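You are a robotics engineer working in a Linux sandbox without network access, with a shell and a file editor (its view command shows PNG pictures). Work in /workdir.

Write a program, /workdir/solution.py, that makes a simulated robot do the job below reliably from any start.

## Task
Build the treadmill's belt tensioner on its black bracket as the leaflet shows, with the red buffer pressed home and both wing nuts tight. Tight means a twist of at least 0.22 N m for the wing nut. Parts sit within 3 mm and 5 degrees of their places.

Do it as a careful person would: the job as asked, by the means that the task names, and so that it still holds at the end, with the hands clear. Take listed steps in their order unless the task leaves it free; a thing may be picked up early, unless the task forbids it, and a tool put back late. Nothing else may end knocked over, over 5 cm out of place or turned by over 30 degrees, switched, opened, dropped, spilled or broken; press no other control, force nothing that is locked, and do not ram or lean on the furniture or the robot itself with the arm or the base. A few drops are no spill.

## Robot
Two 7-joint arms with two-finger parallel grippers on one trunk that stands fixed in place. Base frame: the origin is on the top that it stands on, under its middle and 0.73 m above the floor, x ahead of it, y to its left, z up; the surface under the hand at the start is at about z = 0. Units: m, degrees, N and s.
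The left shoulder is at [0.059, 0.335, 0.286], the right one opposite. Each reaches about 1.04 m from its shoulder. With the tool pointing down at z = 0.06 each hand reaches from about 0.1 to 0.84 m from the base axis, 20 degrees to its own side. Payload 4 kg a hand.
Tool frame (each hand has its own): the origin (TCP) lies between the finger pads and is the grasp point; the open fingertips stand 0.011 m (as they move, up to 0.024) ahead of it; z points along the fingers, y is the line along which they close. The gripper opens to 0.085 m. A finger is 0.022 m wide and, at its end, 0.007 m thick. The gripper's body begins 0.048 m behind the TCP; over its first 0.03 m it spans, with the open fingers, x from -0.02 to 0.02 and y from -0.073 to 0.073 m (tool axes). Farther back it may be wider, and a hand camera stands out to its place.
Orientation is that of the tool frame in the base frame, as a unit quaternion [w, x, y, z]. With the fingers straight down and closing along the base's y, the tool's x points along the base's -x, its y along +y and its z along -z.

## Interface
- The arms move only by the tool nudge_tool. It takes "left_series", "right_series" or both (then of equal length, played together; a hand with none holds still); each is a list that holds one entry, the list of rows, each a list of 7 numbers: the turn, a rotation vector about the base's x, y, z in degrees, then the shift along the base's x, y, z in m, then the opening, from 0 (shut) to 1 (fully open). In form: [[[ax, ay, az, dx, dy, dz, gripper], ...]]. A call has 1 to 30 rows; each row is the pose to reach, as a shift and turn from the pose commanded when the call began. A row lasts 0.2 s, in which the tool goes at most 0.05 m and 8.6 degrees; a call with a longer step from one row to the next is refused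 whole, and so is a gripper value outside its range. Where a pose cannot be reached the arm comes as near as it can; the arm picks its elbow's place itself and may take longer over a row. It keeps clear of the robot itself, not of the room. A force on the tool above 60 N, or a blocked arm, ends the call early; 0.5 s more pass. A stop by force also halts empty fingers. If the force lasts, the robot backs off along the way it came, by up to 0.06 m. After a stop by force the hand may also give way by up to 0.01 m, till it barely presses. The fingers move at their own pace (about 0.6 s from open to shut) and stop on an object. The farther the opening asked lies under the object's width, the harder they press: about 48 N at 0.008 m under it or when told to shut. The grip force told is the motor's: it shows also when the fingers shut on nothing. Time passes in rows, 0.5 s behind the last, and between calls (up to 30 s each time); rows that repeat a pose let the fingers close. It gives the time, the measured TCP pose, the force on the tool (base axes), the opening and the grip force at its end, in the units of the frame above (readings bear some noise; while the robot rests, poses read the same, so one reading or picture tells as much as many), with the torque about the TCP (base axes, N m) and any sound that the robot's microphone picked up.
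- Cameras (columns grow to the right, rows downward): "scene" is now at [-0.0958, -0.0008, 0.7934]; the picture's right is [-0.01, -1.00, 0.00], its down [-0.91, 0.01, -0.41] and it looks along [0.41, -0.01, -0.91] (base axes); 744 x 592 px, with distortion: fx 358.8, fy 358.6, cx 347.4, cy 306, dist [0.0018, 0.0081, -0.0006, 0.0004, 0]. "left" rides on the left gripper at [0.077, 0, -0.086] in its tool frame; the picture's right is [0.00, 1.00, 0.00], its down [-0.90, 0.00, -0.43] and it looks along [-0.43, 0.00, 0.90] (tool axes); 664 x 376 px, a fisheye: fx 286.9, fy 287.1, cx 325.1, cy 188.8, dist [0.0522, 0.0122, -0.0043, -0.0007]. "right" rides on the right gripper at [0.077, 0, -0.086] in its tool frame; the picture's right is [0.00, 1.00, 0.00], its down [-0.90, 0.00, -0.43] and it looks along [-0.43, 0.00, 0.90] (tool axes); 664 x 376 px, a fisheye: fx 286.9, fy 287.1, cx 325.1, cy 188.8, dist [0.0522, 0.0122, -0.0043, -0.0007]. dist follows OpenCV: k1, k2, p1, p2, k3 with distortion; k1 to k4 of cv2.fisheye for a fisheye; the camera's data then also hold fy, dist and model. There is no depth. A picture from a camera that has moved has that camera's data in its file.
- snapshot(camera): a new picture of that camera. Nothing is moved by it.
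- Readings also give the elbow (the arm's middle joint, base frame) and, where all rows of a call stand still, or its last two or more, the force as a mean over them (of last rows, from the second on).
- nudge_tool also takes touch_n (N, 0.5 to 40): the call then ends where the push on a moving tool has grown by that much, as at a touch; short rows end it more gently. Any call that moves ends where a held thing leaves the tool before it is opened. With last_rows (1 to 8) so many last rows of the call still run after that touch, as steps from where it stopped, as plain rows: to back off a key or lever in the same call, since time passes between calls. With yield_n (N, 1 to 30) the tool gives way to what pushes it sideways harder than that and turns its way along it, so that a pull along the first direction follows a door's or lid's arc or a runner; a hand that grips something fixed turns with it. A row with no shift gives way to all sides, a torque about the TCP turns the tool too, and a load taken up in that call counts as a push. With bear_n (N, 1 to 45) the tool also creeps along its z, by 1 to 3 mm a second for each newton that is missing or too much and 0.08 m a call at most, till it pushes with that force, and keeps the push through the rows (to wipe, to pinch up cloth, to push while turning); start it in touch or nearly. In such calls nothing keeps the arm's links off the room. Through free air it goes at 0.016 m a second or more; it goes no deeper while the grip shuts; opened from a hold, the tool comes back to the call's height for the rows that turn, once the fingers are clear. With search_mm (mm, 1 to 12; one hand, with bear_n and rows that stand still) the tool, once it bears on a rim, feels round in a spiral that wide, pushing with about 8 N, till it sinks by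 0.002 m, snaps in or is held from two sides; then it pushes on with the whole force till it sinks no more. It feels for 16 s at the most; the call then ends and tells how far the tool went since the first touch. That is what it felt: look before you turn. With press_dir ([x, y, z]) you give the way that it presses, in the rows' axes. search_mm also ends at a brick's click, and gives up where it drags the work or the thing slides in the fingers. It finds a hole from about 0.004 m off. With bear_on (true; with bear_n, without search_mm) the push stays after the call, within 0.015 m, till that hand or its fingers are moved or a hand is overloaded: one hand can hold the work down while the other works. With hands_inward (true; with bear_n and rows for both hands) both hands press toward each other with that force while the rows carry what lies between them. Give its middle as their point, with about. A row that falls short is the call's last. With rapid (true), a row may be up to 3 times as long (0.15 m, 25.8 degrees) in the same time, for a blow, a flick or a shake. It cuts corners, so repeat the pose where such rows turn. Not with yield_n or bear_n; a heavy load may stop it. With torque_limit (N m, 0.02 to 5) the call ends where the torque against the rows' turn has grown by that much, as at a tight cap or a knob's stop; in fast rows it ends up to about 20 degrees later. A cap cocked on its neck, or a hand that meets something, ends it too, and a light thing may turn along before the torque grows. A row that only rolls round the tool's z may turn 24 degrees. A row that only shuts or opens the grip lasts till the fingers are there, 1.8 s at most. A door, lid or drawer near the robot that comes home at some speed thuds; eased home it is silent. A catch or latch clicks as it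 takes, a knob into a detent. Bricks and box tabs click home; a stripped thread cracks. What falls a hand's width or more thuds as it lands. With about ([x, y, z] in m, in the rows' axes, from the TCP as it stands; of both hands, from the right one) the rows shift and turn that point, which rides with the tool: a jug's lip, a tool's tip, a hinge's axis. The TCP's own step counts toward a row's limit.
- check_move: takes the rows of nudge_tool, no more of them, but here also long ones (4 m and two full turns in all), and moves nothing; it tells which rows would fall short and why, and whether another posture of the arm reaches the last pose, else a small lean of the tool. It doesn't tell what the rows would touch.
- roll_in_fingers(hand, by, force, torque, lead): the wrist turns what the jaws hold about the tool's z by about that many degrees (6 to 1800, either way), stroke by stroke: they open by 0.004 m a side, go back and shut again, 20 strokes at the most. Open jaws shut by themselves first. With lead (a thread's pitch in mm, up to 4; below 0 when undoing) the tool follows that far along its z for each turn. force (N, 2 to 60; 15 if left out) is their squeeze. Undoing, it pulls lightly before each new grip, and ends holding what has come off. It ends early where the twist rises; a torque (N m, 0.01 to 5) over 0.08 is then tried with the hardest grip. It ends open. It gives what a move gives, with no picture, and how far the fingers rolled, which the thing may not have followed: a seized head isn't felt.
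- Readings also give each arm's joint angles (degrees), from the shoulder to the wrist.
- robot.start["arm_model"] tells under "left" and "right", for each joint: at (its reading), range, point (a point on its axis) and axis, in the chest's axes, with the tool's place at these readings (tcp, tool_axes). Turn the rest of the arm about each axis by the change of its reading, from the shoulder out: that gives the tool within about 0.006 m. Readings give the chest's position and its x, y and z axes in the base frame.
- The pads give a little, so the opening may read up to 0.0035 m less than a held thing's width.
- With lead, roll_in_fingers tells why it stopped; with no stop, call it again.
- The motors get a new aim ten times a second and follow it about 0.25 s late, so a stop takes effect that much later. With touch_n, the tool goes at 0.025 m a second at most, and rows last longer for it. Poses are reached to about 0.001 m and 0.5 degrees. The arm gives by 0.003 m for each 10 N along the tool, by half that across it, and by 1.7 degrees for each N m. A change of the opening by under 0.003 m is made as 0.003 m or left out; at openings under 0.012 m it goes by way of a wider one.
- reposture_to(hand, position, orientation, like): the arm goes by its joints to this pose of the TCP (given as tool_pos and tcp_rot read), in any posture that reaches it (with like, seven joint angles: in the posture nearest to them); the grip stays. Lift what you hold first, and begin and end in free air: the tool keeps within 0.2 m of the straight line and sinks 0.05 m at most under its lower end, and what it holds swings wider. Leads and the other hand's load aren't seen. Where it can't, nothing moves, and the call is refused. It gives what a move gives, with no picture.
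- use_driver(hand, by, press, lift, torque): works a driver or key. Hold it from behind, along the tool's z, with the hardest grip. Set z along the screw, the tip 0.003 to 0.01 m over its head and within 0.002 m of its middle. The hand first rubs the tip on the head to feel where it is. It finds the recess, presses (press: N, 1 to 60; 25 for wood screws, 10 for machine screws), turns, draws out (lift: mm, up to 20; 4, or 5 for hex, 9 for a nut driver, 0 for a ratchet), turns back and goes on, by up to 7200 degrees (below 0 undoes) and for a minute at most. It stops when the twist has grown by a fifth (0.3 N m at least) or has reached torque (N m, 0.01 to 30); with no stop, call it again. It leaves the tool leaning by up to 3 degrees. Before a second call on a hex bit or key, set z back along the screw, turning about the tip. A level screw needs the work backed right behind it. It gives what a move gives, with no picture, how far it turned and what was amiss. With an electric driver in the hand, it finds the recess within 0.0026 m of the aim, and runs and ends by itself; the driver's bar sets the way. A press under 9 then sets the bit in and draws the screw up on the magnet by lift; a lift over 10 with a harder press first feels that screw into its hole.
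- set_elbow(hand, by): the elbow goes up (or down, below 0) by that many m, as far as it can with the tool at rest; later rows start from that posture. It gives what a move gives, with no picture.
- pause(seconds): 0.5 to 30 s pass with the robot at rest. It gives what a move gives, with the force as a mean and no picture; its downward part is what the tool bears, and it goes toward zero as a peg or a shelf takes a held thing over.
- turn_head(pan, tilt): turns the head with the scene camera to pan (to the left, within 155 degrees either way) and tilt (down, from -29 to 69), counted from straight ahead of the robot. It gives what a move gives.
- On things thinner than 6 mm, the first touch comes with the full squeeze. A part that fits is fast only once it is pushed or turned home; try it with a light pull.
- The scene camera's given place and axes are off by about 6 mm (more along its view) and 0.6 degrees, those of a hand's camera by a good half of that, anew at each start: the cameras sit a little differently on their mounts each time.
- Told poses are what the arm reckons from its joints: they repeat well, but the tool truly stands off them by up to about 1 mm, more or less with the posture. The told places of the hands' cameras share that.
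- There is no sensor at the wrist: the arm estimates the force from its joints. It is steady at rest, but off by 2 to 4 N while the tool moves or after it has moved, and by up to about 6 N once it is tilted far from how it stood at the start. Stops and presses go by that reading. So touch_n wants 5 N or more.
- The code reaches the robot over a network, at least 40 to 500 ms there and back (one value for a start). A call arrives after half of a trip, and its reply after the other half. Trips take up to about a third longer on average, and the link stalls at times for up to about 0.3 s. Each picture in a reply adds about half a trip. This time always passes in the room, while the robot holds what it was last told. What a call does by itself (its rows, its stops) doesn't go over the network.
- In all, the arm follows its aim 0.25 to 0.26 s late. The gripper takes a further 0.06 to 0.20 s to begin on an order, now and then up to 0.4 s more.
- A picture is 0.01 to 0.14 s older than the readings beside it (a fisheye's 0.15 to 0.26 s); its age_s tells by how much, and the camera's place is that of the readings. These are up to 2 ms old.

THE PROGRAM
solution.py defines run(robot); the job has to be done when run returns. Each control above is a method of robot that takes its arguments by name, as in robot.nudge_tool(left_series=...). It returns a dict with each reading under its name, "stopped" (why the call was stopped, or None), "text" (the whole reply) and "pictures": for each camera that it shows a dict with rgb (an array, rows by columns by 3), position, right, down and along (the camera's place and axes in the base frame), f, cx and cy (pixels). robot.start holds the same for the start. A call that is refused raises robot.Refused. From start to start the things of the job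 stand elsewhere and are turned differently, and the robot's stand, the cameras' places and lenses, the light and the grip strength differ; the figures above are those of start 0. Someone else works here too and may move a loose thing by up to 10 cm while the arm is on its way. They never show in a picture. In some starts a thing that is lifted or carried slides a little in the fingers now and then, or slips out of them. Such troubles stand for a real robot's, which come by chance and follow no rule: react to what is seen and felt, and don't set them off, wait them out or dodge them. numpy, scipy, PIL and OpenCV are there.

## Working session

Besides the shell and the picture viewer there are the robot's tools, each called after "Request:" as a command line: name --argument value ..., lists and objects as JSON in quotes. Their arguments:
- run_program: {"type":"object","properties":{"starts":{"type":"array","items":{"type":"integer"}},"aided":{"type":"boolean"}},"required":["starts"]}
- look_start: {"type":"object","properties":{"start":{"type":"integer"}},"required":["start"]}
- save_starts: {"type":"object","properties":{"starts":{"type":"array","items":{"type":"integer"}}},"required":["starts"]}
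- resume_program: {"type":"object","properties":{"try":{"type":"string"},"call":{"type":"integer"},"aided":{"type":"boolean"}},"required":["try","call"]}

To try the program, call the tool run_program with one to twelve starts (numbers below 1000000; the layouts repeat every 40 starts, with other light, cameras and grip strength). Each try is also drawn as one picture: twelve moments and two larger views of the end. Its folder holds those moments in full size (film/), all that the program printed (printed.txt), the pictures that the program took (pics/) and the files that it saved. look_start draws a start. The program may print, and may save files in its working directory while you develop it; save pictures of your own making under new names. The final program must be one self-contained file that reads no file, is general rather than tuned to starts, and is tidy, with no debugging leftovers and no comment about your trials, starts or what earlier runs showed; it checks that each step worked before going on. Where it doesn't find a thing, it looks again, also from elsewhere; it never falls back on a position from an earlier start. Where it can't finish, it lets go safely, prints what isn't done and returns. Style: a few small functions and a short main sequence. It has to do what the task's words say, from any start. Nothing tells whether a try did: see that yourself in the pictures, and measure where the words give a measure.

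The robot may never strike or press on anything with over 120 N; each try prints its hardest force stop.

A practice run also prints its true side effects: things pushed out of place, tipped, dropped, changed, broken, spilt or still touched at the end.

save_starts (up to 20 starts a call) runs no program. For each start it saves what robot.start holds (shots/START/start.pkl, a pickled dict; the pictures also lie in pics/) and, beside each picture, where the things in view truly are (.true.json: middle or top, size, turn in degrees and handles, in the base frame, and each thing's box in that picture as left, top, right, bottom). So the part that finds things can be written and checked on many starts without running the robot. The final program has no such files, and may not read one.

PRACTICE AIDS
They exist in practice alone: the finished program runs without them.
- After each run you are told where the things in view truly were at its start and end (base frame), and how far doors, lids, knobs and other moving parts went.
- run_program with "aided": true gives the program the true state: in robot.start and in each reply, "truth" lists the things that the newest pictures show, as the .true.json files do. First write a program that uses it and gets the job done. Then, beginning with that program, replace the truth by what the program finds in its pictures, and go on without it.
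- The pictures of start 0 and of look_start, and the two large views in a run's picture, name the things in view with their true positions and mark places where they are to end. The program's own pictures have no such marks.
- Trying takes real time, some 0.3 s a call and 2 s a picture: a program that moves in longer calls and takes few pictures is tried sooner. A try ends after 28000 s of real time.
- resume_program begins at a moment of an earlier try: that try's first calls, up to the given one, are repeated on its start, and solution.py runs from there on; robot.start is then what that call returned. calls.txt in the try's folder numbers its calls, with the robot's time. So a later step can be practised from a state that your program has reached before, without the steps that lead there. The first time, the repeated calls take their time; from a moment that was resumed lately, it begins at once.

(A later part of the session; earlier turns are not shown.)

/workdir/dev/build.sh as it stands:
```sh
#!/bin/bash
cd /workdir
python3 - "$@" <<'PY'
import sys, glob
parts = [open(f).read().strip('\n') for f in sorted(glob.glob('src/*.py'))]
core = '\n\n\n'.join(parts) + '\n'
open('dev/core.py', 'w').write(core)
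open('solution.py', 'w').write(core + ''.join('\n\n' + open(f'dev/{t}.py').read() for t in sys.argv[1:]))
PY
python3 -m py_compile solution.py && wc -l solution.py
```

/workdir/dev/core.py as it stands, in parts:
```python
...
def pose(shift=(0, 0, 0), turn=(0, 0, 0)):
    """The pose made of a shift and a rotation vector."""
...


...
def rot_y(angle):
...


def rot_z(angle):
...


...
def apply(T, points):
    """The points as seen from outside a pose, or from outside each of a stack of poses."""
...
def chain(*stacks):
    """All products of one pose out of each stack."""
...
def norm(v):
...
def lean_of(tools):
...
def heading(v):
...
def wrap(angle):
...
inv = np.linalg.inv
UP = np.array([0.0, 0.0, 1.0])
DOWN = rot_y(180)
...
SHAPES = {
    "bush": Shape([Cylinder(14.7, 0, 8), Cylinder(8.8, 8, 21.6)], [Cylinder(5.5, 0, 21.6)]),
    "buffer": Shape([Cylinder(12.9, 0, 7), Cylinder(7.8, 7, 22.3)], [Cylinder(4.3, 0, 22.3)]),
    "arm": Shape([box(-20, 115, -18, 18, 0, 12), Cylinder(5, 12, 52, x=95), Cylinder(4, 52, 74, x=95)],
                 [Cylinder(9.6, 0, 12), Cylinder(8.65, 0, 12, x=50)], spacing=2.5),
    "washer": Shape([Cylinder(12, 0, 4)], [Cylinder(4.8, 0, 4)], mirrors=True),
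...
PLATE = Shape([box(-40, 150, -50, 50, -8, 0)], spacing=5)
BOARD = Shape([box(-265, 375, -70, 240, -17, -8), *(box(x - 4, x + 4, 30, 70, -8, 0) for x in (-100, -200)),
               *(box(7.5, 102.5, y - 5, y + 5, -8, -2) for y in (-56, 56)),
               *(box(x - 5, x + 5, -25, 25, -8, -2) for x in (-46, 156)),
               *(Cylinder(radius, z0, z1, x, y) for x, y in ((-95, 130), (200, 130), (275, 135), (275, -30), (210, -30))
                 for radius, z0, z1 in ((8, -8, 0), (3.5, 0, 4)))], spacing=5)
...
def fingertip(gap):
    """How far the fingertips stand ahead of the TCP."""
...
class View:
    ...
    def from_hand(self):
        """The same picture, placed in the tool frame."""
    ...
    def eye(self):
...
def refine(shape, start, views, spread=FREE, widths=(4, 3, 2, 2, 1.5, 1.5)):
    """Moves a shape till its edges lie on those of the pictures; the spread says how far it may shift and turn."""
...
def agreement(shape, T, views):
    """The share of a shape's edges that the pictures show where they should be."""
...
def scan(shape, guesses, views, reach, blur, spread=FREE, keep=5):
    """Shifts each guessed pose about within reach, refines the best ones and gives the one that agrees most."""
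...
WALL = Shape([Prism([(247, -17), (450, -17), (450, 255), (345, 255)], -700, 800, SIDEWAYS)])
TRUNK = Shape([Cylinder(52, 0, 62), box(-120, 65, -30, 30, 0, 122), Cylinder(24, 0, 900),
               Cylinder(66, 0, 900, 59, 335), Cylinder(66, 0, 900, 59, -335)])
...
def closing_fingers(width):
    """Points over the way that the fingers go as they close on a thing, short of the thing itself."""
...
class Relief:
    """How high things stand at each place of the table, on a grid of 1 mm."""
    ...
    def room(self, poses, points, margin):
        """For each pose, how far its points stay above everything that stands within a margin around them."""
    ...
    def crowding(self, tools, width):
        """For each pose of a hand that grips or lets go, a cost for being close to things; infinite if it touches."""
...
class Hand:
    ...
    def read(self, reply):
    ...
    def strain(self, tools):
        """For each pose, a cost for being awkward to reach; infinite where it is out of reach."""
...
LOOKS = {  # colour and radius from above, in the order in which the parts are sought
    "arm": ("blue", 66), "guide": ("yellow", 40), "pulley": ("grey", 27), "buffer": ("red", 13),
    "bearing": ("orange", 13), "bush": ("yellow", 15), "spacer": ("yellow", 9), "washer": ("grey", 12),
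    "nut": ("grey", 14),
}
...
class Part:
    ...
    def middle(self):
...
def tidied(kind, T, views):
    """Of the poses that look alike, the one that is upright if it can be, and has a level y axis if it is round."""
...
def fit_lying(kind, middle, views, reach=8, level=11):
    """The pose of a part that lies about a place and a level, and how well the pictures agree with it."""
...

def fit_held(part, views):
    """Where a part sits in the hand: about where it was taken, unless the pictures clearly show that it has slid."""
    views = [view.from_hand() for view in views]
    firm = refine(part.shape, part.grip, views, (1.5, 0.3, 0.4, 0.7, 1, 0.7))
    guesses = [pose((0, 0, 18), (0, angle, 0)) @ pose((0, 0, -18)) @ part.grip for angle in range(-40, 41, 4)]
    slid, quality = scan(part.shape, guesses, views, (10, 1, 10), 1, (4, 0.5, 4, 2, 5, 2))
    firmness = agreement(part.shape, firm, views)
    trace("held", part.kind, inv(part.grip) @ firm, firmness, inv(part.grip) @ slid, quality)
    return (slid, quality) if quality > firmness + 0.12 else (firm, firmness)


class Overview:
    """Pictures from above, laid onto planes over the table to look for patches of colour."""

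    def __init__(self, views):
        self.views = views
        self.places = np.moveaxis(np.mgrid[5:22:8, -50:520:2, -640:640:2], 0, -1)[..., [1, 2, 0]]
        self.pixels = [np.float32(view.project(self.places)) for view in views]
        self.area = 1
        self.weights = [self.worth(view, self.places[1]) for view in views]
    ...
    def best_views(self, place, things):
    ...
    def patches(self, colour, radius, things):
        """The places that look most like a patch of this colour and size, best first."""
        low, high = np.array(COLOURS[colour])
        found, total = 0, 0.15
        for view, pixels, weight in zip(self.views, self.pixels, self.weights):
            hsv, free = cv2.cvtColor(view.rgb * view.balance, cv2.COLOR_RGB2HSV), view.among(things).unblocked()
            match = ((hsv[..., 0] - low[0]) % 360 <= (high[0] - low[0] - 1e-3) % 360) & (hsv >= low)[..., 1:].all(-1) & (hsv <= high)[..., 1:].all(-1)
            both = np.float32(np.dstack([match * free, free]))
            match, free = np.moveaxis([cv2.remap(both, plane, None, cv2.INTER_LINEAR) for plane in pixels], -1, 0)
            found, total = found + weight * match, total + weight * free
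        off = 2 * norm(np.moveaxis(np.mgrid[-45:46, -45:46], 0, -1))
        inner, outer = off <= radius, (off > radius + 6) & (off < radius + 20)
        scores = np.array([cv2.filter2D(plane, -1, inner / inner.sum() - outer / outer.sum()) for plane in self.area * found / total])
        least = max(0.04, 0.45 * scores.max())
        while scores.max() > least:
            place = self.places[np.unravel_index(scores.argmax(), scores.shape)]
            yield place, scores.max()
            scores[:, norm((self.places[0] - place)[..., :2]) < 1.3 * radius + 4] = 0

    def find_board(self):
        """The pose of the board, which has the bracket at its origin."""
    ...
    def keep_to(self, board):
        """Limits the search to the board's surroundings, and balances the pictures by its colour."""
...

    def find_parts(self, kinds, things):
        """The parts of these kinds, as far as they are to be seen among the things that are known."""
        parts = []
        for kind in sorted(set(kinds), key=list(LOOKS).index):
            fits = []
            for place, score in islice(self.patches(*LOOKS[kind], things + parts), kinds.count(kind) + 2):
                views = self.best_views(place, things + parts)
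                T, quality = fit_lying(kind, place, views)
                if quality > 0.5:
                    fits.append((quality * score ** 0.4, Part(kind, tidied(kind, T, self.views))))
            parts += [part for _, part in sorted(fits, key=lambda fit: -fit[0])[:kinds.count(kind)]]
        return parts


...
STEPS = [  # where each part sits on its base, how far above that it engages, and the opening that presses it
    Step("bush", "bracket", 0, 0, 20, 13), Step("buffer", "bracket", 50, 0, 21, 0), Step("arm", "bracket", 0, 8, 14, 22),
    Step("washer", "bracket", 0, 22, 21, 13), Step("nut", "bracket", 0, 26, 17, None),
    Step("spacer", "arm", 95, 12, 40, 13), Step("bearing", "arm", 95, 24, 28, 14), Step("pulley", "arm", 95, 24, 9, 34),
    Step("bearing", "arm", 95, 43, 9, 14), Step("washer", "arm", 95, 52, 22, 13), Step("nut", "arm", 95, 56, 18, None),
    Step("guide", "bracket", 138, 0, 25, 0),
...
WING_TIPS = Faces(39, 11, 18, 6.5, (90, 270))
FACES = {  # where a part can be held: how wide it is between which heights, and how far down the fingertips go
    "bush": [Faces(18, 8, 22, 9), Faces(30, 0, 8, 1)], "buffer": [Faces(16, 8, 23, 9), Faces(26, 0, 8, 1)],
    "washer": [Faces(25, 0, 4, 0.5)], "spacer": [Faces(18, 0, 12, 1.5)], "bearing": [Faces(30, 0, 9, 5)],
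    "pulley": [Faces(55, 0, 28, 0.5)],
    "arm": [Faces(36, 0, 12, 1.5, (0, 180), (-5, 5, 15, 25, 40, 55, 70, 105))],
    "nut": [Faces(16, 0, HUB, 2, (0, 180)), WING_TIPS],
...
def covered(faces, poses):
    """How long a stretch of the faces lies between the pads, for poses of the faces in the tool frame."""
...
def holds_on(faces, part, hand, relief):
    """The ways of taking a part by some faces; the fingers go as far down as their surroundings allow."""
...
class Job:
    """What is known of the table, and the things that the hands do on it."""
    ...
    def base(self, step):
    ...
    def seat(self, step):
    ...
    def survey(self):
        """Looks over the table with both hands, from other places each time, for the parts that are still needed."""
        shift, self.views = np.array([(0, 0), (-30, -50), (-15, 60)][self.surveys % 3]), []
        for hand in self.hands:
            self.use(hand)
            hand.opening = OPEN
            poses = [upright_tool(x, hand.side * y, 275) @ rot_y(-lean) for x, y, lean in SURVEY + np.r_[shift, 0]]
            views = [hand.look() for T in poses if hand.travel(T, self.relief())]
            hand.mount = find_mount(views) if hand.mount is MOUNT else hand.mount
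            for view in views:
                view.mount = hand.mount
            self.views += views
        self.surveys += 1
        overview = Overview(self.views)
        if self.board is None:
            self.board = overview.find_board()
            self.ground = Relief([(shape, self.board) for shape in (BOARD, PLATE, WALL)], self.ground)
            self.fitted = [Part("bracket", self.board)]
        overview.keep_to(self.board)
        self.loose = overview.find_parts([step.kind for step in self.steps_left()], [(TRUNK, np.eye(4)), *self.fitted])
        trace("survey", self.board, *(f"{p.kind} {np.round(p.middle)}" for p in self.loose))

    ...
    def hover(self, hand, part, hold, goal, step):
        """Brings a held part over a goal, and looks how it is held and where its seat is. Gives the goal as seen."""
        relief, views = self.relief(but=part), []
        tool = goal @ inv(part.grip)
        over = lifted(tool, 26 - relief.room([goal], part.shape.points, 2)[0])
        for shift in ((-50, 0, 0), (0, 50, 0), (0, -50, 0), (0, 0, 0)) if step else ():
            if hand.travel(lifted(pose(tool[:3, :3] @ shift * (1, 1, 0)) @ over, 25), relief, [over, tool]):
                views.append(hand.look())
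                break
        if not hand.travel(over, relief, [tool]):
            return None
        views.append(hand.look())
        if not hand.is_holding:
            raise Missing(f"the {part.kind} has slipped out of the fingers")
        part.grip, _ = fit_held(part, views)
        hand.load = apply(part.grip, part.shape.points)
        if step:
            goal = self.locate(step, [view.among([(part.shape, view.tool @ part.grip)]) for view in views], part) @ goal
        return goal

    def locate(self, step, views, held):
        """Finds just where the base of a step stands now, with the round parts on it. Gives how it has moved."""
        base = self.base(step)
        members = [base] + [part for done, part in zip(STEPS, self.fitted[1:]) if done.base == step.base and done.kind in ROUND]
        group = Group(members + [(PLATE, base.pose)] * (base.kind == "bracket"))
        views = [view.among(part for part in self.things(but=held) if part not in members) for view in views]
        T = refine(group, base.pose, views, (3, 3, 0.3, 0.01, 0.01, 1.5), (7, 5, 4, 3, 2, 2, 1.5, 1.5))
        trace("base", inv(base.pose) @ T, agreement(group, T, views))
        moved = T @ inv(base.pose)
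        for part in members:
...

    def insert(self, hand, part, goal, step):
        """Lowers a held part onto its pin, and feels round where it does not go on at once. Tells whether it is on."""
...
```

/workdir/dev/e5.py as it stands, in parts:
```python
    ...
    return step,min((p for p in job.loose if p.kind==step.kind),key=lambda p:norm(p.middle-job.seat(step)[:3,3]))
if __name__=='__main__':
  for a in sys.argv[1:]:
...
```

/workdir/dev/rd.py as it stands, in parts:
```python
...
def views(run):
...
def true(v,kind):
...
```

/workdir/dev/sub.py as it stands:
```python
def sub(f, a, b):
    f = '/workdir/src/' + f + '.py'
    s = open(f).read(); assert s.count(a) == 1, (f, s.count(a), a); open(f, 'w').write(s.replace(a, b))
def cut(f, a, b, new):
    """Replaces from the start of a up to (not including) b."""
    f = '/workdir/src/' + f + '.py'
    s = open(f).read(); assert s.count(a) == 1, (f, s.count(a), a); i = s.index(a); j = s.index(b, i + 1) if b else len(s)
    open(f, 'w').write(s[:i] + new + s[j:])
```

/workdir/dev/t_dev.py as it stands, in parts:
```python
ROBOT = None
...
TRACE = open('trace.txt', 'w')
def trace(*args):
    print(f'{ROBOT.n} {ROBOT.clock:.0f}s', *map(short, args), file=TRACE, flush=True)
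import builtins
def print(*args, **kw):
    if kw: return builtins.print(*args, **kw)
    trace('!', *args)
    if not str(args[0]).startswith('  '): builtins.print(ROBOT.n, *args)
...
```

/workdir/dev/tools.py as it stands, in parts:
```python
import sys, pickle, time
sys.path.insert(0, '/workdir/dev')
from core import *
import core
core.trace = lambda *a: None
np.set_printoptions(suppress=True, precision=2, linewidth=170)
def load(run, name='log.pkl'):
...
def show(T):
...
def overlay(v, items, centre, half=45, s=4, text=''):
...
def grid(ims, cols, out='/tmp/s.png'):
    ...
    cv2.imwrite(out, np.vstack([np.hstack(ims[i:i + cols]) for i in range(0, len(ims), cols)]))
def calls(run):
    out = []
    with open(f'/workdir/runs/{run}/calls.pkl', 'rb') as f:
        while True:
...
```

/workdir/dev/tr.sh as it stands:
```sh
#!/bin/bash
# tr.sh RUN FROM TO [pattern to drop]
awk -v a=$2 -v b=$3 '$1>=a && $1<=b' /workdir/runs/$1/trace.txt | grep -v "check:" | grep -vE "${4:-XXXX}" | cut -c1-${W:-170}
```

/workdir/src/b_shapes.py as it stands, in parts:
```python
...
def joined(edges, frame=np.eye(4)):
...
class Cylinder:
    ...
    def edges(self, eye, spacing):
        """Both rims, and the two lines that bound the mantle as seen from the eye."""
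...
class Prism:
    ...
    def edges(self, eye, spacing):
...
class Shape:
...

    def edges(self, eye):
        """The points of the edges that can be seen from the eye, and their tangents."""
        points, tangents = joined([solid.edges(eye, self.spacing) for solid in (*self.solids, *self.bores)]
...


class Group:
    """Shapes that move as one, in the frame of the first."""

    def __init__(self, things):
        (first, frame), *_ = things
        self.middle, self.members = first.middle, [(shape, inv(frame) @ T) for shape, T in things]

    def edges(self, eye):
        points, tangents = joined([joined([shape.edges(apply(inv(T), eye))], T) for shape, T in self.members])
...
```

View /tmp/s.png

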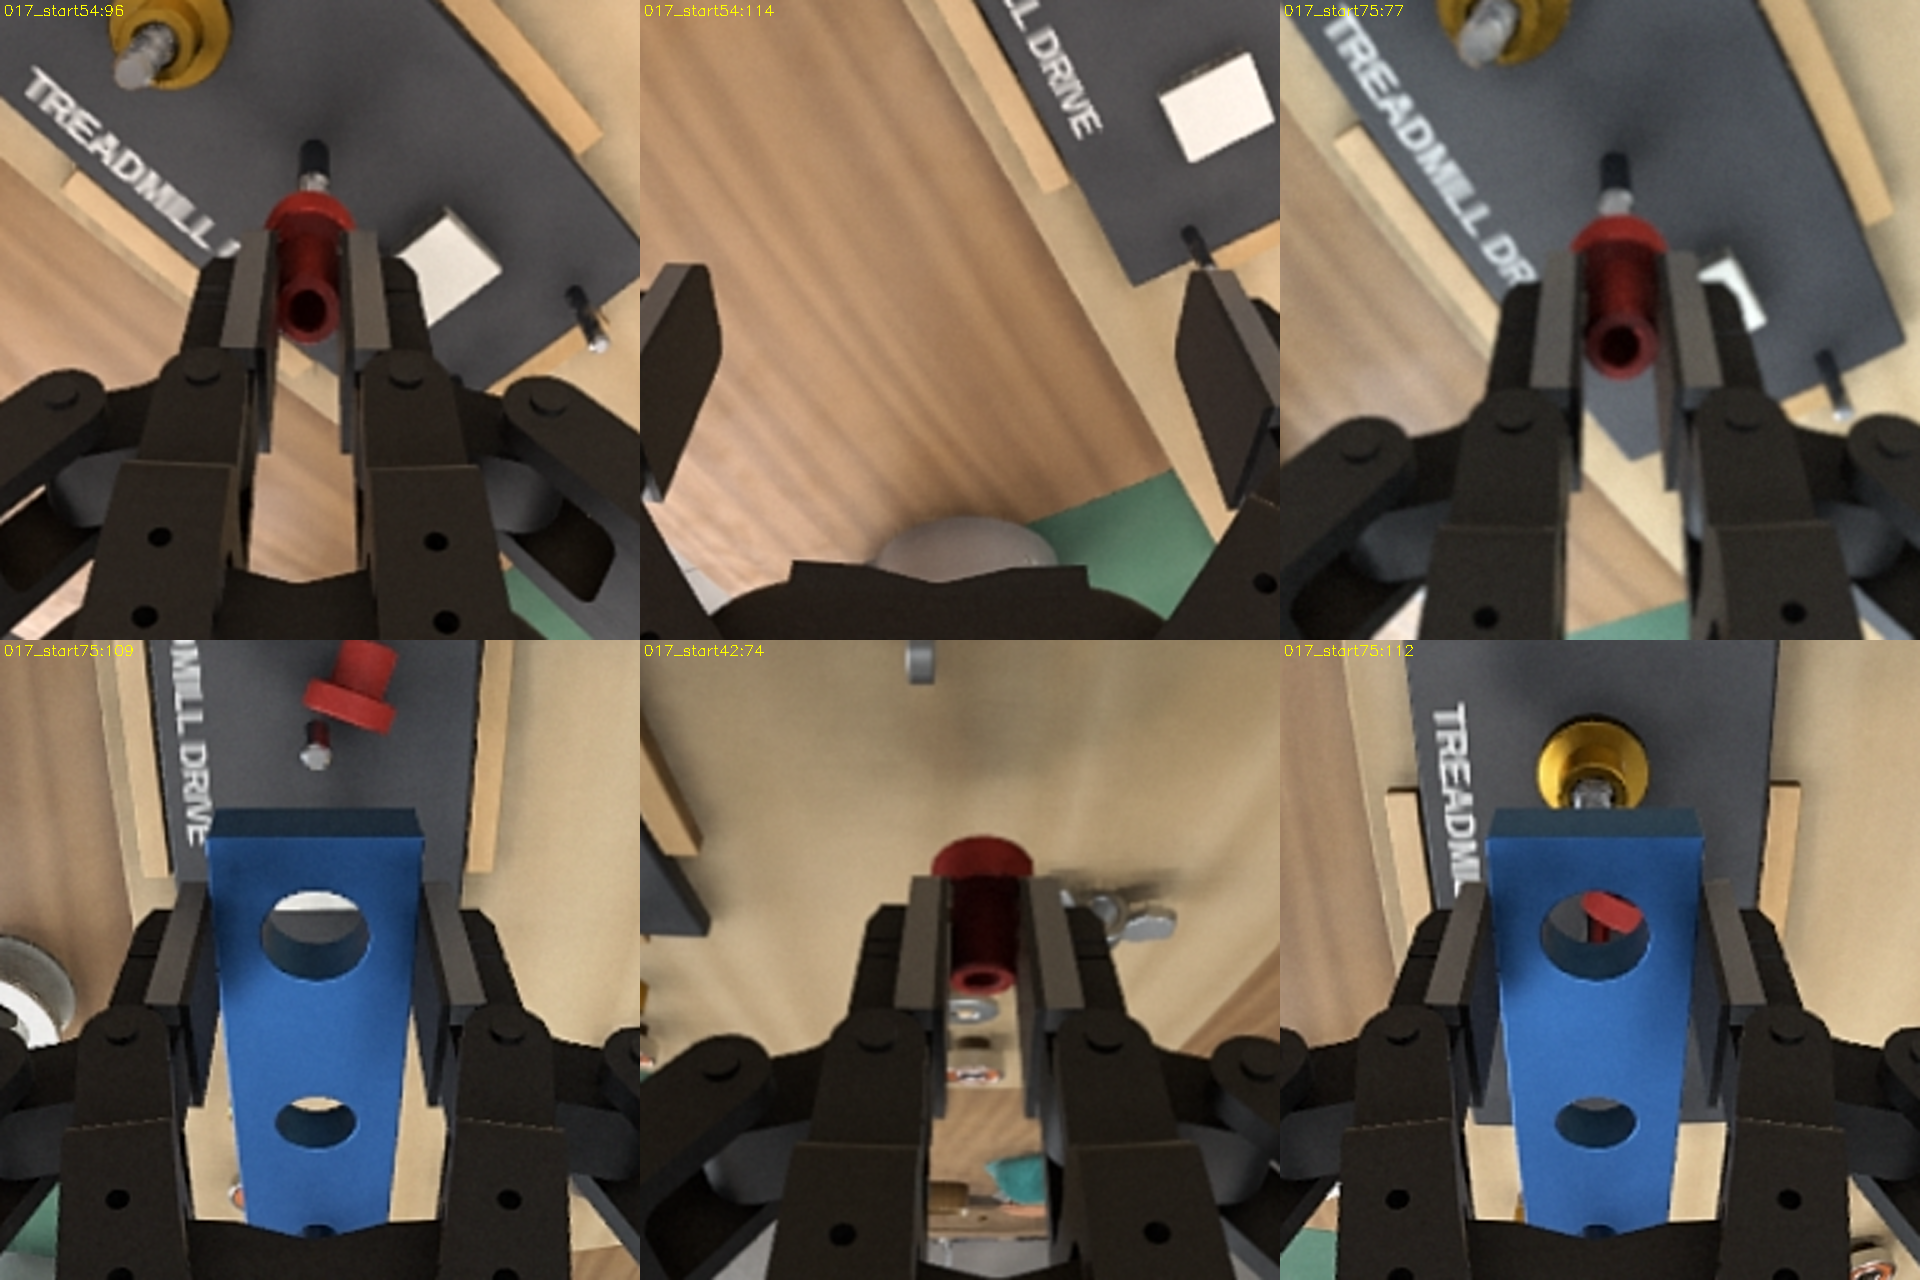

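```bash
cd /workdir && cat > /tmp/p2.py <<'EOF'
import sys; sys.path.insert(0,'/workdir/dev')
from sub import *
cut('b_shapes', 'class Group:', '    def edges(self, eye):\n        points, tangents = joined([joined', '''class Group:
    """Placed shapes that move as one, taken in the frame of a pose."""

    def __init__(self, things, frame):
        self.members = [(shape, inv(frame) @ T) for shape, T in things]
        self.middle = self.members[0][0].middle

''')
sub('j_job','''group = Group(members + [(PLATE, base.pose)] * (base.kind == "bracket"))''','''group = Group(members + [(PLATE, base.pose)] * (base.kind == "bracket"), base.pose)''')
EOF
python3 /tmp/p2.py; python3 - <<'EOF'
s=open('/workdir/dev/t_log.py').read()
s=s.replace("def trace(*args):\n","TRACES = open('trace.pkl', 'wb')\ndef trace(*args, **more):\n    pickle.dump((ROBOT.n, args, more), TRACES); TRACES.flush()\n")
s=s.replace("    trace('!', *args)","    trace('!', *map(str, args))")
open('/workdir/dev/t_log.py','w').write(s)
s=open('/workdir/dev/tools.py').read()
s=s.replace("core.trace = lambda *a: None","core.trace = lambda *a, **k: None")
s=s.replace("def calls(run):","def calls(run, name='calls'):").replace("{run}/calls.pkl","{run}/{name}.pkl")
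open('/workdir/dev/tools.py','w').write(s)
EOF
dev/build.sh t_log t_dev; cat > dev/e17.py <<'EOF'
from rd import *
ims=[]
for run,n,T in (('017_start54',96,None),('017_start75',77,None),('017_start51',None,None),('017_start50',None,None)):
    V=views(run)
    vs=[v for v in V if 9<v.gap<14 and v.force>2][:2]
    if not vs: continue
    v=vs[-1]; h=v.from_hand(); sh=SHAPES['buffer']
    grip=inv(pose((0,0,9+fingertip(16)-0.3))@DOWN)
    print(run,v.n,round(v.gap,1),inv(v.tool)@np.r_[true(v,'buffer')[0][0],1], apply(grip,sh.middle))
    for k in (.65,.7,.75,.8,.85,.9):
      for kx in (1,1.1):
        G=Group([(sh,np.diag([kx,k,1,1])@grip)],grip)
        T=refine(G,grip,[h],(1.5,.3,.4,.7,1,.7))
        print('  ',k,kx,round(agreement(G,T,[h]),2),(T-grip)[:3,3],end=';')
      print()
    G=Group([(sh,np.diag([1,v.gap/15.6,1,1])@grip)],grip); T=refine(G,grip,[h],(1.5,.3,.4,.7,1,.7))
    ims.append(overlay(h,[(G,T)],apply(T,sh.middle),40,6))
grid(ims,4)
EOF
dev/py e17.py
```

```text
1429 solution.py
017_start54 96 11.2 [ 0.15  0.51 22.    1.  ] [-0.05  0.   21.87]
   0.65 1 0.48 [0.87 0.02 0.04];   0.65 1.1 0.41 [0.39 0.01 0.01];
   0.7 1 0.61 [0.77 0.   0.06];   0.7 1.1 0.48 [0.02 0.04 0.04];
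   0.75 1 0.61 [ 0.5  -0.03  0.01];   0.75 1.1 0.51 [-0.46  0.01  0.05];
   0.8 1 0.61 [ 0.27 -0.04  0.04];   0.8 1.1 0.49 [-0.77  0.    0.02];
   0.85 1 0.55 [ 0.16 -0.06  0.06];   0.85 1.1 0.44 [-1.   -0.04 -0.04];
   0.9 1 0.48 [ 0.14 -0.07  0.06];   0.9 1.1 0.42 [-1.28 -0.04 -0.08];
017_start75 77 12.4 [-1.57 -0.23 21.63  1.  ] [-0.05  0.   21.87]
   0.65 1 0.4 [-0.41 -0.05 -0.07];   0.65 1.1 0.35 [-0.76 -0.07 -0.03];
   0.7 1 0.53 [-0.45 -0.11 -0.06];   0.7 1.1 0.42 [-0.81 -0.11 -0.01];
   0.75 1 0.57 [-0.56 -0.07  0.01];   0.75 1.1 0.42 [-1.34 -0.02  0.05];
   0.8 1 0.58 [-0.72 -0.1   0.04];   0.8 1.1 0.43 [-1.79  0.01 -0.05];
   0.85 1 0.51 [-0.86 -0.1   0.03];   0.85 1.1 0.25 [ 0.68 -0.    0.  ];
   0.9 1 0.44 [-0.95 -0.05  0.02];   0.9 1.1 0.25 [ 0.8  -0.03  0.01];
017_start51 77 12.5 [ 0.04  1.01 22.75  1.  ] [-0.05  0.   21.87]
   0.65 1 0.37 [-0.41  0.02 -0.07];   0.65 1.1 0.33 [ 0.3   0.09 -0.07];
   0.7 1 0.43 [-0.39  0.03 -0.05];   0.7 1.1 0.35 [ 0.26  0.05 -0.05];
   0.75 1 0.42 [-0.39 -0.05 -0.02];   0.75 1.1 0.34 [ 0.37 -0.04 -0.  ];
   0.8 1 0.38 [ 1.11 -0.05 -0.06];   0.8 1.1 0.37 [ 0.43 -0.07  0.02];
   0.85 1 0.42 [ 1.29 -0.03 -0.04];   0.85 1.1 0.37 [ 0.27 -0.03 -0.04];
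   0.9 1 0.37 [ 0.82 -0.02  0.05];   0.9 1.1 0.33 [ 0.05  0.   -0.  ];
017_start50 79 12.5 [ 0.08 -1.3  22.45  1.  ] [-0.05  0.   21.87]
   0.65 1 0.33 [-0.78  0.   -0.07];   0.65 1.1 0.29 [-0.03 -0.02 -0.08];
   0.7 1 0.38 [-0.78 -0.03 -0.06];   0.7 1.1 0.31 [-0.   -0.09 -0.08];
   0.75 1 0.4 [-0.8  -0.07 -0.03];   0.75 1.1 0.32 [ 0.04 -0.08 -0.03];
   0.8 1 0.32 [ 1.15 -0.03 -0.08];   0.8 1.1 0.34 [ 0.09 -0.08  0.  ];
   0.85 1 0.38 [ 1.13  0.02 -0.08];   0.85 1.1 0.38 [ 0.05 -0.07  0.01];
   0.9 1 0.39 [ 0.89  0.06 -0.03];   0.9 1.1 0.37 [-0.15 -0.01 -0.01];
```

View /tmp/s.png

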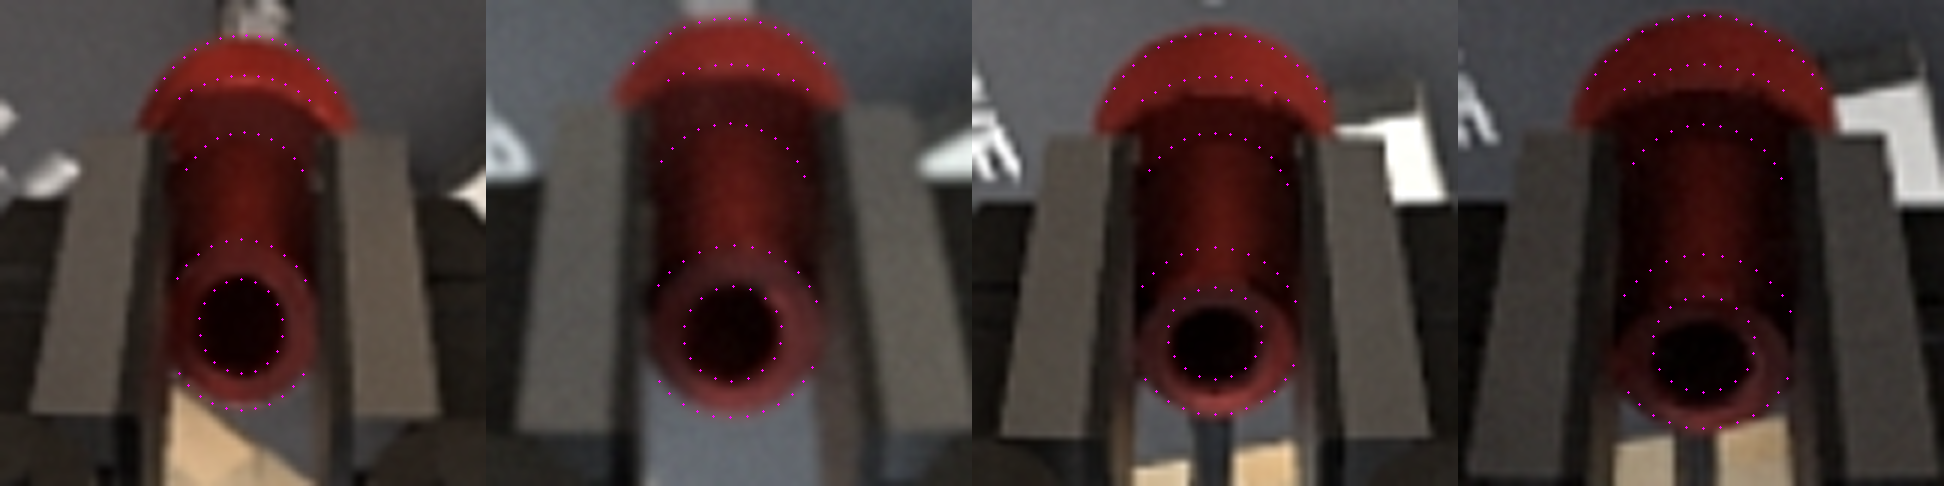

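```bash
cd /workdir && grep -h " held " runs/017_start{63,50,51}/trace.txt | grep -v STOP | cut -c1-150; cat dev/data.py | head -30; cat > dev/e18.py <<'EOF'
"""Re-run a survey of a logged run: e18 RUN CALL NFITTED kinds..."""
from rd import *
run,n,nf=sys.argv[1],int(sys.argv[2]),int(sys.argv[3])
V=[v for v in views(run) if v.n<=n][-8:]
o=Overview(V); board=o.find_board(); o.keep_to(board)
fitted=[Part('bracket',board)]
for s in STEPS[:nf]: fitted.append(Part(s.kind,next(p for p in fitted if p.kind==s.base).pose@pose((s.x,0,s.z))))
things=[(TRUNK,np.eye(4)),*fitted]
kinds=[s.kind for s in STEPS[nf:]]
parts=o.find_parts([k for k in kinds if k not in sys.argv[4:]],things)
ims=[]
for kind in sys.argv[4:]:
    print('true',{tuple(c) for v in V for c,_ in true(v,kind)})
    for place,score in islice(o.patches(*LOOKS[kind],things+parts),6):
        vs=o.best_views(place,things+parts); T,q=fit_lying(kind,place,vs)
        print(kind,place,round(score,2),round(q,2),show(T)); ims.append(overlay(vs[0],[(SHAPES[kind],T)],place,25,5,f'{score:.2f} {q:.2f}'))
grid(ims,6)
EOF
grep survey runs/017_start{42,50}/trace.txt | cut -d' ' -f1 | head -20 | tr '\n' ' '; dev/py e18.py 017_start42 105 1 nut
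```

```text
128 239s held bush <0.1,-0.4,-0.2 -0.7,-0.2,0.0> 0.74 <-0.2,0.6,-1.9 -2.0,-0.8,0.0> 0.79
203 371s held buffer <-0.1,-0.0,-0.1 -0.1,0.0,0.0> 0.39 <4.0,4.1,-5.0 2.5,-3.9,-0.0> 0.50
285 531s held arm <0.1,0.3,-0.7 -0.0,0.1,-0.1> 0.83 <-1.4,0.3,-1.3 -0.3,0.5,-0.2> 0.86
322 597s held washer <-0.4,0.5,-0.2 0.5,0.2,-0.0> 0.73 <1.3,-1.1,-2.4 0.2,-0.8,0.0> 0.73
50 107s held bush <0.3,0.1,-0.5 -0.0,0.1,0.0> 0.72 <1.2,0.2,-2.0 -0.6,1.0,0.0> 0.76
79 158s held buffer <-0.2,0.9,0.2 -0.3,-0.1,-0.0> 0.43 <-0.5,4.3,-3.1 -0.6,0.3,-0.0> 0.49
153 290s held arm <0.4,-0.0,-1.0 0.1,-0.6,0.0> 0.61 <-0.9,-0.0,-1.9 0.1,1.3,0.5> 0.71
184 336s held washer <-0.2,0.1,-0.2 -0.0,-0.8,-0.0> 0.80 <-2.3,-0.0,-2.9 -0.1,0.9,0.0> 0.80
50 104s held bush <0.5,0.1,-0.2 -0.3,-0.5,-0.0> 0.82 <-0.3,-0.0,-1.3 -0.7,-1.0,-0.0> 0.83
77 149s held buffer <0.2,0.7,0.1 -0.2,0.1,-0.0> 0.41 <1.7,6.4,-5.5 1.6,0.6,0.0> 0.47
116 209s held arm <0.2,-0.1,-0.6 0.1,-0.2,0.2> 0.78 <0.5,-0.2,-1.5 0.3,-0.7,0.3> 0.78
155 268s held washer <-0.1,0.2,-0.0 -0.1,0.2,0.0> 0.83 <-1.6,-2.4,-3.8 -3.0,2.3,-0.0> 0.82
from tools import *
import glob, os
NAMES = {'pivot bush': 'bush', 'stop buffer': 'buffer', 'swing arm': 'arm', 'axle spacer': 'spacer', 'idler pulley': 'pulley', 'belt guide': 'guide', 'wing nut': 'nut', 'thick washer': 'washer', 'ball bearing': 'bearing'}
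RUNS = sorted(r.split('/')[-1] for r in glob.glob('/workdir/runs/014_*'))
def dataset(run):
    d = load(run, 'data.pkl'); cache_file = f'/tmp/mounts_{run}.pkl'
    if os.path.exists(cache_file): mounts = pickle.load(open(cache_file, 'rb'))
    else:
        mounts = {h: find_mount([View(p, g) for tag, n, p, g, _ in d['log'] if tag == 'survey' and n == h]) for h in ('left', 'right')}
        pickle.dump(mounts, open(cache_file, 'wb'))
    views = [(tag, View(p, g, mounts[n])) for tag, n, p, g, _ in d['log']]
    d['survey'] = [v for tag, v in views if tag == 'survey']
    close = [(tag, v) for tag, v in views if tag != 'survey']
    d['close'] = [(a[0][0], a[0][1], [a[1], b[1]]) for a, b in zip(close[::2], close[1::2])]
    d['parts'] = [(NAMES[t['name']], 1000 * np.array(t['centre']), t) for t in d['truth'] if t['name'] in NAMES]
    d['mounts'] = mounts
    return d
runs/017_start42/trace.txt:30 runs/017_start42/trace.txt:103 runs/017_start42/trace.txt:237 runs/017_start42/trace.txt:270 runs/017_start42/trace.txt:303 runs/017_start42/trace.txt:336 runs/017_start42/trace.txt:369 runs/017_start42/trace.txt:402 runs/017_start42/trace.txt:437 runs/017_start42/trace.txt:470 runs/017_start50/trace.txt:30 runs/017_start50/trace.txt:133 runs/017_start50/trace.txt:240 runs/017_start50/trace.txt:273 runs/017_start50/trace.txt:306 runs/017_start50/trace.txt:339 runs/017_start50/trace.txt:372 runs/017_start50/trace.txt:405 runs/017_start50/trace.txt:438 true {(np.float64(417.0), np.float64(-23.0), np.float64(17.0)), (np.float64(370.0), np.float64(95.0), np.float64(19.0))}
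nut [214 -18  13] 0.52 0.36 [200.98 -10.7   23.68] tilt 13.7 az -19 yaw -92.4
nut [416 -22  21] 0.51 0.82 [416.01 -32.56  17.79] tilt 94.7 az 87 yaw 178.5
nut [250 -28   5] 0.47 0.44 [246.87 -49.28  34.91] tilt 107.8 az 93 yaw -179.7
nut [218  32  21] 0.47 0.57 [208.99  36.31  25.39] tilt 180.0 az -140 yaw -90.2
nut [212 108  13] 0.33 0.57 [207.05 109.64  20.  ] tilt 180.0 az -174 yaw -104.2
nut [208  80   5] 0.32 0.56 [204.37  90.64  -0.  ] tilt 0.0 az 3 yaw -91.6
```

View /tmp/s.png

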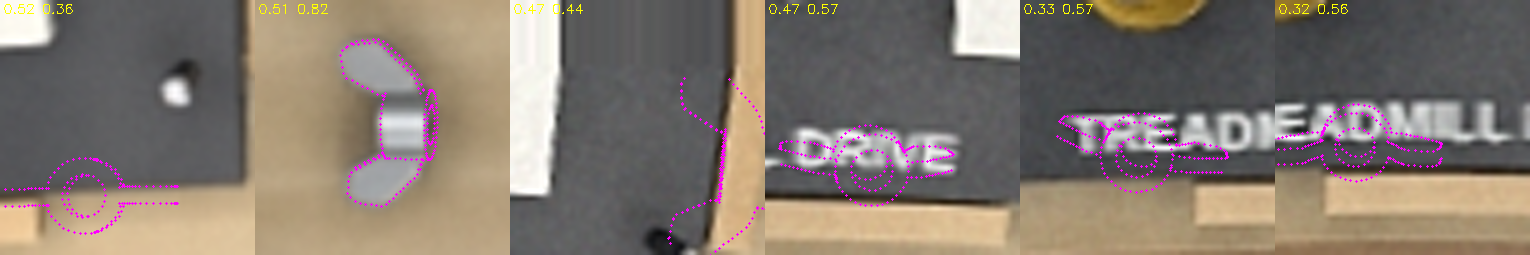

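```bash
cd /workdir && cat > /tmp/p3.py <<'EOF'
import sys; sys.path.insert(0,'/workdir/dev')
from sub import *
cut('h_find','def fit_held(','class Overview', '''def fit_held(part, views, squeeze):
    """Where a part sits in the hand: about where it was taken, unless the pictures clearly show that it has slid."""
    views = [view.from_hand() for view in views]
    shape = Group([(part.shape, np.diag([1, squeeze if part.kind == "buffer" else 1, 1, 1]) @ part.grip)], part.grip)
    firm = refine(shape, part.grip, views, (1.5, 0.3, 0.4, 0.7, 1, 0.7))
    guesses = [pose((0, 0, 18), (0, angle, 0)) @ pose((0, 0, -18)) @ part.grip for angle in range(-40, 41, 4)]
    slid, quality = scan(shape, guesses, views, (10, 1, 10), 1, (4, 0.5, 4, 2, 5, 2))
    firmness = agreement(shape, firm, views)
    trace("held", part.kind, inv(part.grip) @ firm, firmness, inv(part.grip) @ slid, quality, grip=part.grip, squeeze=squeeze)
    return slid if quality > firmness + 0.15 else firm


''')
sub('j_job','part.grip, _ = fit_held(part, views)','part.grip = fit_held(part, views, hand.gap / hold.width)')
cut('h_find','    def find_parts(',None,'''    def find(self, kind, count, things, least):
        """Up to so many parts of a kind that the pictures show at least this well."""
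        fits = []
        for place, score in islice(self.patches(*LOOKS[kind], things), count + 2 if count else 0):
            T, quality = fit_lying(kind, place, self.best_views(place, things))
            if quality > least:
                fits.append((quality * score ** 0.2, Part(kind, tidied(kind, T, self.views))))
        return [part for _, part in sorted(fits, key=lambda fit: -fit[0])[:count]]

    def find_parts(self, kinds, things, plate):
        """The parts of these kinds among the things that are known. The lettered plate is searched last."""
        parts = []
        for kind in sorted(set(kinds), key=list(LOOKS).index):
            is_grey = LOOKS[kind][0] == "grey"
            found = self.find(kind, kinds.count(kind), things + parts + [plate] * is_grey, 0.5)
            parts += found + self.find(kind, is_grey * (kinds.count(kind) - len(found)), things + parts + found, 0.63)
        return parts
''')
sub('h_find','least = max(0.04, 0.45 * scores.max())','least = max(0.04, 0.3 * scores.max())')
sub('j_job','''[(TRUNK, np.eye(4)), *self.fitted])''','''[(TRUNK, np.eye(4)), *self.fitted],
                                         (PLATE, self.board))''')
EOF
python3 /tmp/p3.py; dev/build.sh t_log t_dev; cat > dev/e18.py <<'EOF'
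"""Re-run a survey of a logged run: e18 RUN:CALL:NFITTED[:kind] ..."""
from rd import *
def resurvey(run,n,nf):
    V=[v for v in views(run) if v.n<=n][-8:]
    o=Overview(V); board=o.find_board(); o.keep_to(board)
    class R: start=calls(run)[0][2]
    job=Job(R); job.board=board; job.ground=Relief([(s,board) for s in (BOARD,PLATE,WALL)],job.ground); job.fitted=[Part('bracket',board)]
    for s in STEPS[:nf]: job.fitted.append(Part(s.kind,job.seat(s)))
    job.loose=o.find_parts([s.kind for s in STEPS[nf:]],[(TRUNK,np.eye(4)),*job.fitted],(PLATE,board))
    return job,o,V
if __name__=='__main__':
  ims=[]
  for a in sys.argv[1:]:
    run,n,nf,*kinds=a.split(':'); job,o,V=resurvey(run,int(n),int(nf))
    print(a,len(job.loose),'of',12-int(nf),[(p.kind,p.middle.round().tolist(),round(min([norm(c-p.middle) for v in V for c,_ in true(v,p.kind)],default=99))) for p in job.loose if min([norm(c-p.middle) for v in V for c,_ in true(v,p.kind)],default=99)>5])
    things=[(TRUNK,np.eye(4)),*job.fitted,(PLATE,job.board)]
    for kind in kinds:
      others=[p for p in job.loose if list(LOOKS).index(p.kind)<list(LOOKS).index(kind)]
      print('true',{tuple(c.tolist()) for v in V for c,_ in true(v,kind)})
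      for place,score in islice(o.patches(*LOOKS[kind],things+others),6):
        vs=o.best_views(place,things+others); T,q=fit_lying(kind,place,vs)
        print(kind,place,round(score,2),round(q,2),show(T)); ims.append(overlay(vs[0],[(SHAPES[kind],T)],place,25,5,f'{score:.2f} {q:.2f}'))
  if ims: grid(ims,6)
EOF
export OMP_NUM_THREADS=1; (dev/py e18.py 017_start42:105:1:nut 017_start42:237:4 017_start42:270:4 > /tmp/a.txt 2>&1 & dev/py e18.py 017_start50:240:4:nut 017_start50:273:4 017_start63:72:0 > /tmp/b.txt 2>&1; wait); cat /tmp/a.txt /tmp/b.txt
cat > dev/e19.py <<'EOF'
from e18 import *
job,o,V=resurvey('017_start51',30,4); step=STEPS[4]
part=min((p for p in job.loose if p.kind=='nut'),key=lambda p:norm(p.middle-(334,-16,17)))
part.pose=pose((333.8,-16.5,17.5),(-11.3,120.7,112.6)); print(show(part.pose),part.pose[2,:3], apply(part.pose,part.shape.corners)[:,2].min())
relief=job.relief()
for h in job.hands:
    H=[x for f in FACES['nut'] for x in holds_on(f,part,h,relief)]
    print(h.name,len(H),[(round(x.cost),x.width,round(lean_of(part.pose@inv(x.grip))),round(lean_of(inv(x.grip)))) for x in H[:12]])
pickle.dump((job.board,[(p.kind,p.pose) for p in job.loose]),open('/tmp/st.pkl','wb'))
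EOF
dev/py e19.py
```

```text
1436 solution.py
017_start42:105:1:nut 11 of 11 []
true {(417.0, -23.0, 17.0), (370.0, 95.0, 19.0)}
nut [416 -22  21] 0.51 0.82 [416.01 -32.56  17.79] tilt 94.7 az 87 yaw 178.5
nut [370  92  21] 0.29 0.81 [369.98  95.15   9.  ] tilt 0.0 az 10 yaw 90.0
nut [ -30 -258    5] 0.21 0.41 [ -27.08 -261.87   24.19] tilt 64.1 az -91 yaw 3.0
nut [ -30 -196    5] 0.16 0.41 [ -41.47 -191.07    8.48] tilt 93.0 az -100 yaw -10.5
nut [ -26 -170    5] 0.15 0.4 [ -28.74 -159.78   -0.97] tilt 55.8 az -93 yaw 30.9
017_start42:237:4 8 of 8 []
017_start42:270:4 8 of 8 []
017_start50:240:4:nut 8 of 8 []
true {(354.0, 75.0, 19.0), (341.0, -94.0, 17.0)}
nut [338 -94  13] 0.47 0.77 [346.29 -84.98  17.63] tilt 93.9 az -124 yaw -35.4
nut [358  74  21] 0.27 0.77 [354.71  74.97   9.  ] tilt 0.0 az 45 yaw 161.9
nut [ -18 -208   21] 0.21 0.72 [ -11.89 -213.68   27.1 ] tilt 169.7 az -144 yaw 57.1
nut [ -12 -444   21] 0.18 0.19 [ -28.1  -429.31   42.42] tilt 147.0 az 1 yaw -104.5
nut [ -50 -182    5] 0.18 0.42 [ -47.47 -183.53   10.04] tilt 97.6 az -23 yaw 64.7
nut [ -30 -458    5] 0.17 0.33 [ -46.79 -458.21   31.14] tilt 86.7 az -79 yaw 12.3
017_start50:273:4 8 of 8 []
017_start63:72:0 12 of 12 [('nut', [340.0, 477.0, 8.0], 10)]
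[333.8 -16.5  17.5] tilt 93.2 az 85 yaw 175.7 [-0.27  0.96 -0.06] 8.952913248057598
right 0 []
left 0 []
```

```bash
cd /workdir && cat > dev/e19.py <<'EOF'
from rd import *
board,L=pickle.load(open('/tmp/st.pkl','rb'))
class R: start=calls('017_start51')[0][2]
job=Job(R); job.board=board; job.ground=Relief([(s,board) for s in (BOARD,PLATE,WALL)],job.ground); job.fitted=[Part('bracket',board)]
for s in STEPS[:4]: job.fitted.append(Part(s.kind,job.seat(s)))
job.loose=[Part(*x) for x in L]; step=STEPS[4]
part=min((p for p in job.loose if p.kind=='nut'),key=lambda p:norm(p.middle-(334,-16,17)))
print(board,[(p.kind,p.middle.round()) for p in job.loose])
relief=job.relief(); faces=WING_TIPS; hand=job.hands[0]
middle = (faces.low + faces.high) / 2
frames = chain(part.pose, [pose((x, 0, 0)) for x in faces.places], [rot_z(a) for a in faces.headings])
roll = wrap(2 * heading(frames[0, 2])) / 2; print(roll)
ways = chain(pose((0, 0, middle), (0, 0, np.clip(roll, -22, 22))), [rot_y(a) for a in range(0, 360, 10)],[pose((x, 0, middle - faces.tips - fingertip(faces.width))) for x in (0, -3.5, 3.5, -7, 7)])
tools, frames = chain(frames, ways), np.repeat(frames, len(ways), 0)
keep = (lean_of(tools) < 62) & np.isfinite(hand.strain(tools)); tools, frames = tools[keep], frames[keep]
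upward = UP - tools[:, :3, 1] * tools[:, 2:3, 1]
z0=tools[:,2,3].copy()
for most in (2, 2, 2, 2, 4, 8):
    lack = np.clip(0.4 - relief.room(tools, closing_fingers(faces.width), 2), 0, most)
    tools[:, :3, 3] += lack[:, None] * upward / upward[:, 2:]
st=covered(faces,inv(tools)@frames)
for k in range(0,len(tools),2): print(round(lean_of(tools[k])),(tools[k,2,3]-z0[k]).round(1),st[k].round(1),relief.crowding(tools[k:k+1],39),end=' | ')
EOF
dev/py e19.py
```

```text
[[  0.     1.    -0.   249.56]
 [ -1.     0.    -0.   104.8 ]
 [ -0.     0.     1.    16.98]
 [  0.     0.     0.     1.  ]] [('guide', array([ 317., -186.,   40.])), ('pulley', array([152., -52.,  18.])), ('bearing', array([ 220., -170.,   21.])), ('bearing', array([ 385., -169.,   21.])), ('spacer', array([154., 106.,   6.])), ('washer', array([380., -95.,  19.])), ('nut', array([335.,  -7.,  17.])), ('nut', array([351., 268.,  17.]))]
15.969971968313189
53 14.3 0.0 [inf] | 53 17.1 0.0 [inf] | 53 19.9 0.0 [inf] | 43 11.7 0.0 [2.] | 43 9.3 0.0 [2.] | 33 13.4 0.0 [2.] | 33 15.3 0.0 [2.] | 33 15.3 0.0 [8.] | 23 11.0 0.0 [2.] | 23 9.6 0.0 [2.] | 13 9.8 0.0 [8.] | 13 10.6 0.0 [8.] | 13 10.6 0.0 [8.] | 3 9.1 0.0 [2.] | 3 8.9 0.0 [2.] | 7 9.9 0.0 [2.] | 7 9.5 0.0 [2.] | 7 9.1 0.0 [2.] | 17 12.5 0.0 [2.] | 17 13.6 0.0 [2.] | 27 12.8 0.0 [2.] | 27 11.2 0.0 [2.] | 27 9.7 0.0 [2.] | 37 15.8 0.0 [8.] | 37 17.9 0.0 [8.] | 47 14.2 0.0 [8.] | 47 11.7 0.0 [8.] | 47 9.1 0.0 [8.] | 57 17.2 0.0 [8.] | 57 20.0 0.0 [8.] | 57 14.3 0.0 [inf] | 57 17.2 0.0 [inf] | 57 20.0 0.0 [inf] | 47 11.7 0.0 [inf] | 47 9.1 0.0 [inf] | 37 13.7 0.0 [8.] | 37 15.8 0.0 [inf] | 37 17.9 0.0 [inf] | 27 11.2 0.0 [2.] | 27 9.7 0.0 [2.] | 17 11.5 0.0 [2.] | 17 12.5 0.0 [2.] | 
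```

```bash
cd /workdir && dev/tr.sh 017_start63 333 346; grep "check:" runs/017_start63/trace.txt | cut -c1-200 | tail -3; cat > dev/e19.py <<'EOF'
from e18 import *
job,o,V=resurvey('017_start63',265,2); step=STEPS[4]
upto=[p for p in job.loose if p.kind=='arm']+[min((p for p in job.loose if p.kind=='washer'),key=lambda p:norm(p.middle-(250,305,0)))]
for p,s in zip(upto,STEPS[2:]): job.loose.remove(p); p.pose=job.seat(s); job.fitted.append(p)
print([(p.kind,p.middle.round()) for p in job.loose])
part=min((p for p in job.loose if p.kind=='nut'),key=lambda p:norm(p.middle-(342,475,17)))
l=[x for x in open('/workdir/runs/017_start63/trace.txt') if x.startswith('340 ') and 'inspect' in x][0]
a,b=l.split('<')[2].split('>')[0].split(); part.pose=pose(eval(a),eval(b)); print(show(part.pose),part.pose[2,:3], apply(part.pose,part.shape.corners)[:,2].min())
relief=job.relief()
for h in job.hands:
    H=[x for f in FACES['nut'] for x in holds_on(f,part,h,relief)]
    print(h.name,len(H),[(round(x.cost),x.width,round(lean_of(part.pose@inv(x.grip))),round(lean_of(inv(x.grip)))) for x in H[:12]])
EOF
dev/py e19.py
```

```text
333 622s press 9 0.32 -0.1,2.3,2.8 12.50 None
335 625s FITTED washer
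340 630s inspect right nut <332.5,470.5,8.0 46.0,97.0,97.0> <334.4,468.4,17.2 29.7,101.5,88.9> 0.76
340 630s ! nut: the nut cannot be taken as it lies
345 637s inspect right nut <334.4,468.4,17.2 29.7,101.5,88.9> <334.3,468.5,17.2 25.9,101.7,86.6> 0.78
345 637s ! nut: the nut cannot be taken as it lies
[('guide', array([103.,  36.,  31.])), ('pulley', array([100., 197.,  14.])), ('bearing', array([220.,  30.,  21.])), ('bearing', array([385.,  31.,  21.])), ('spacer', array([171., 267.,  10.])), ('washer', array([380., 105.,  19.])), ('nut', array([458., 205.,  17.])), ('nut', array([340., 477.,   8.]))]
[334.4 468.4  17.2] tilt 91.3 az 43 yaw 133.3 [-0.25  0.97 -0.02] 8.993039030234591
right 0 []
left 0 []
```

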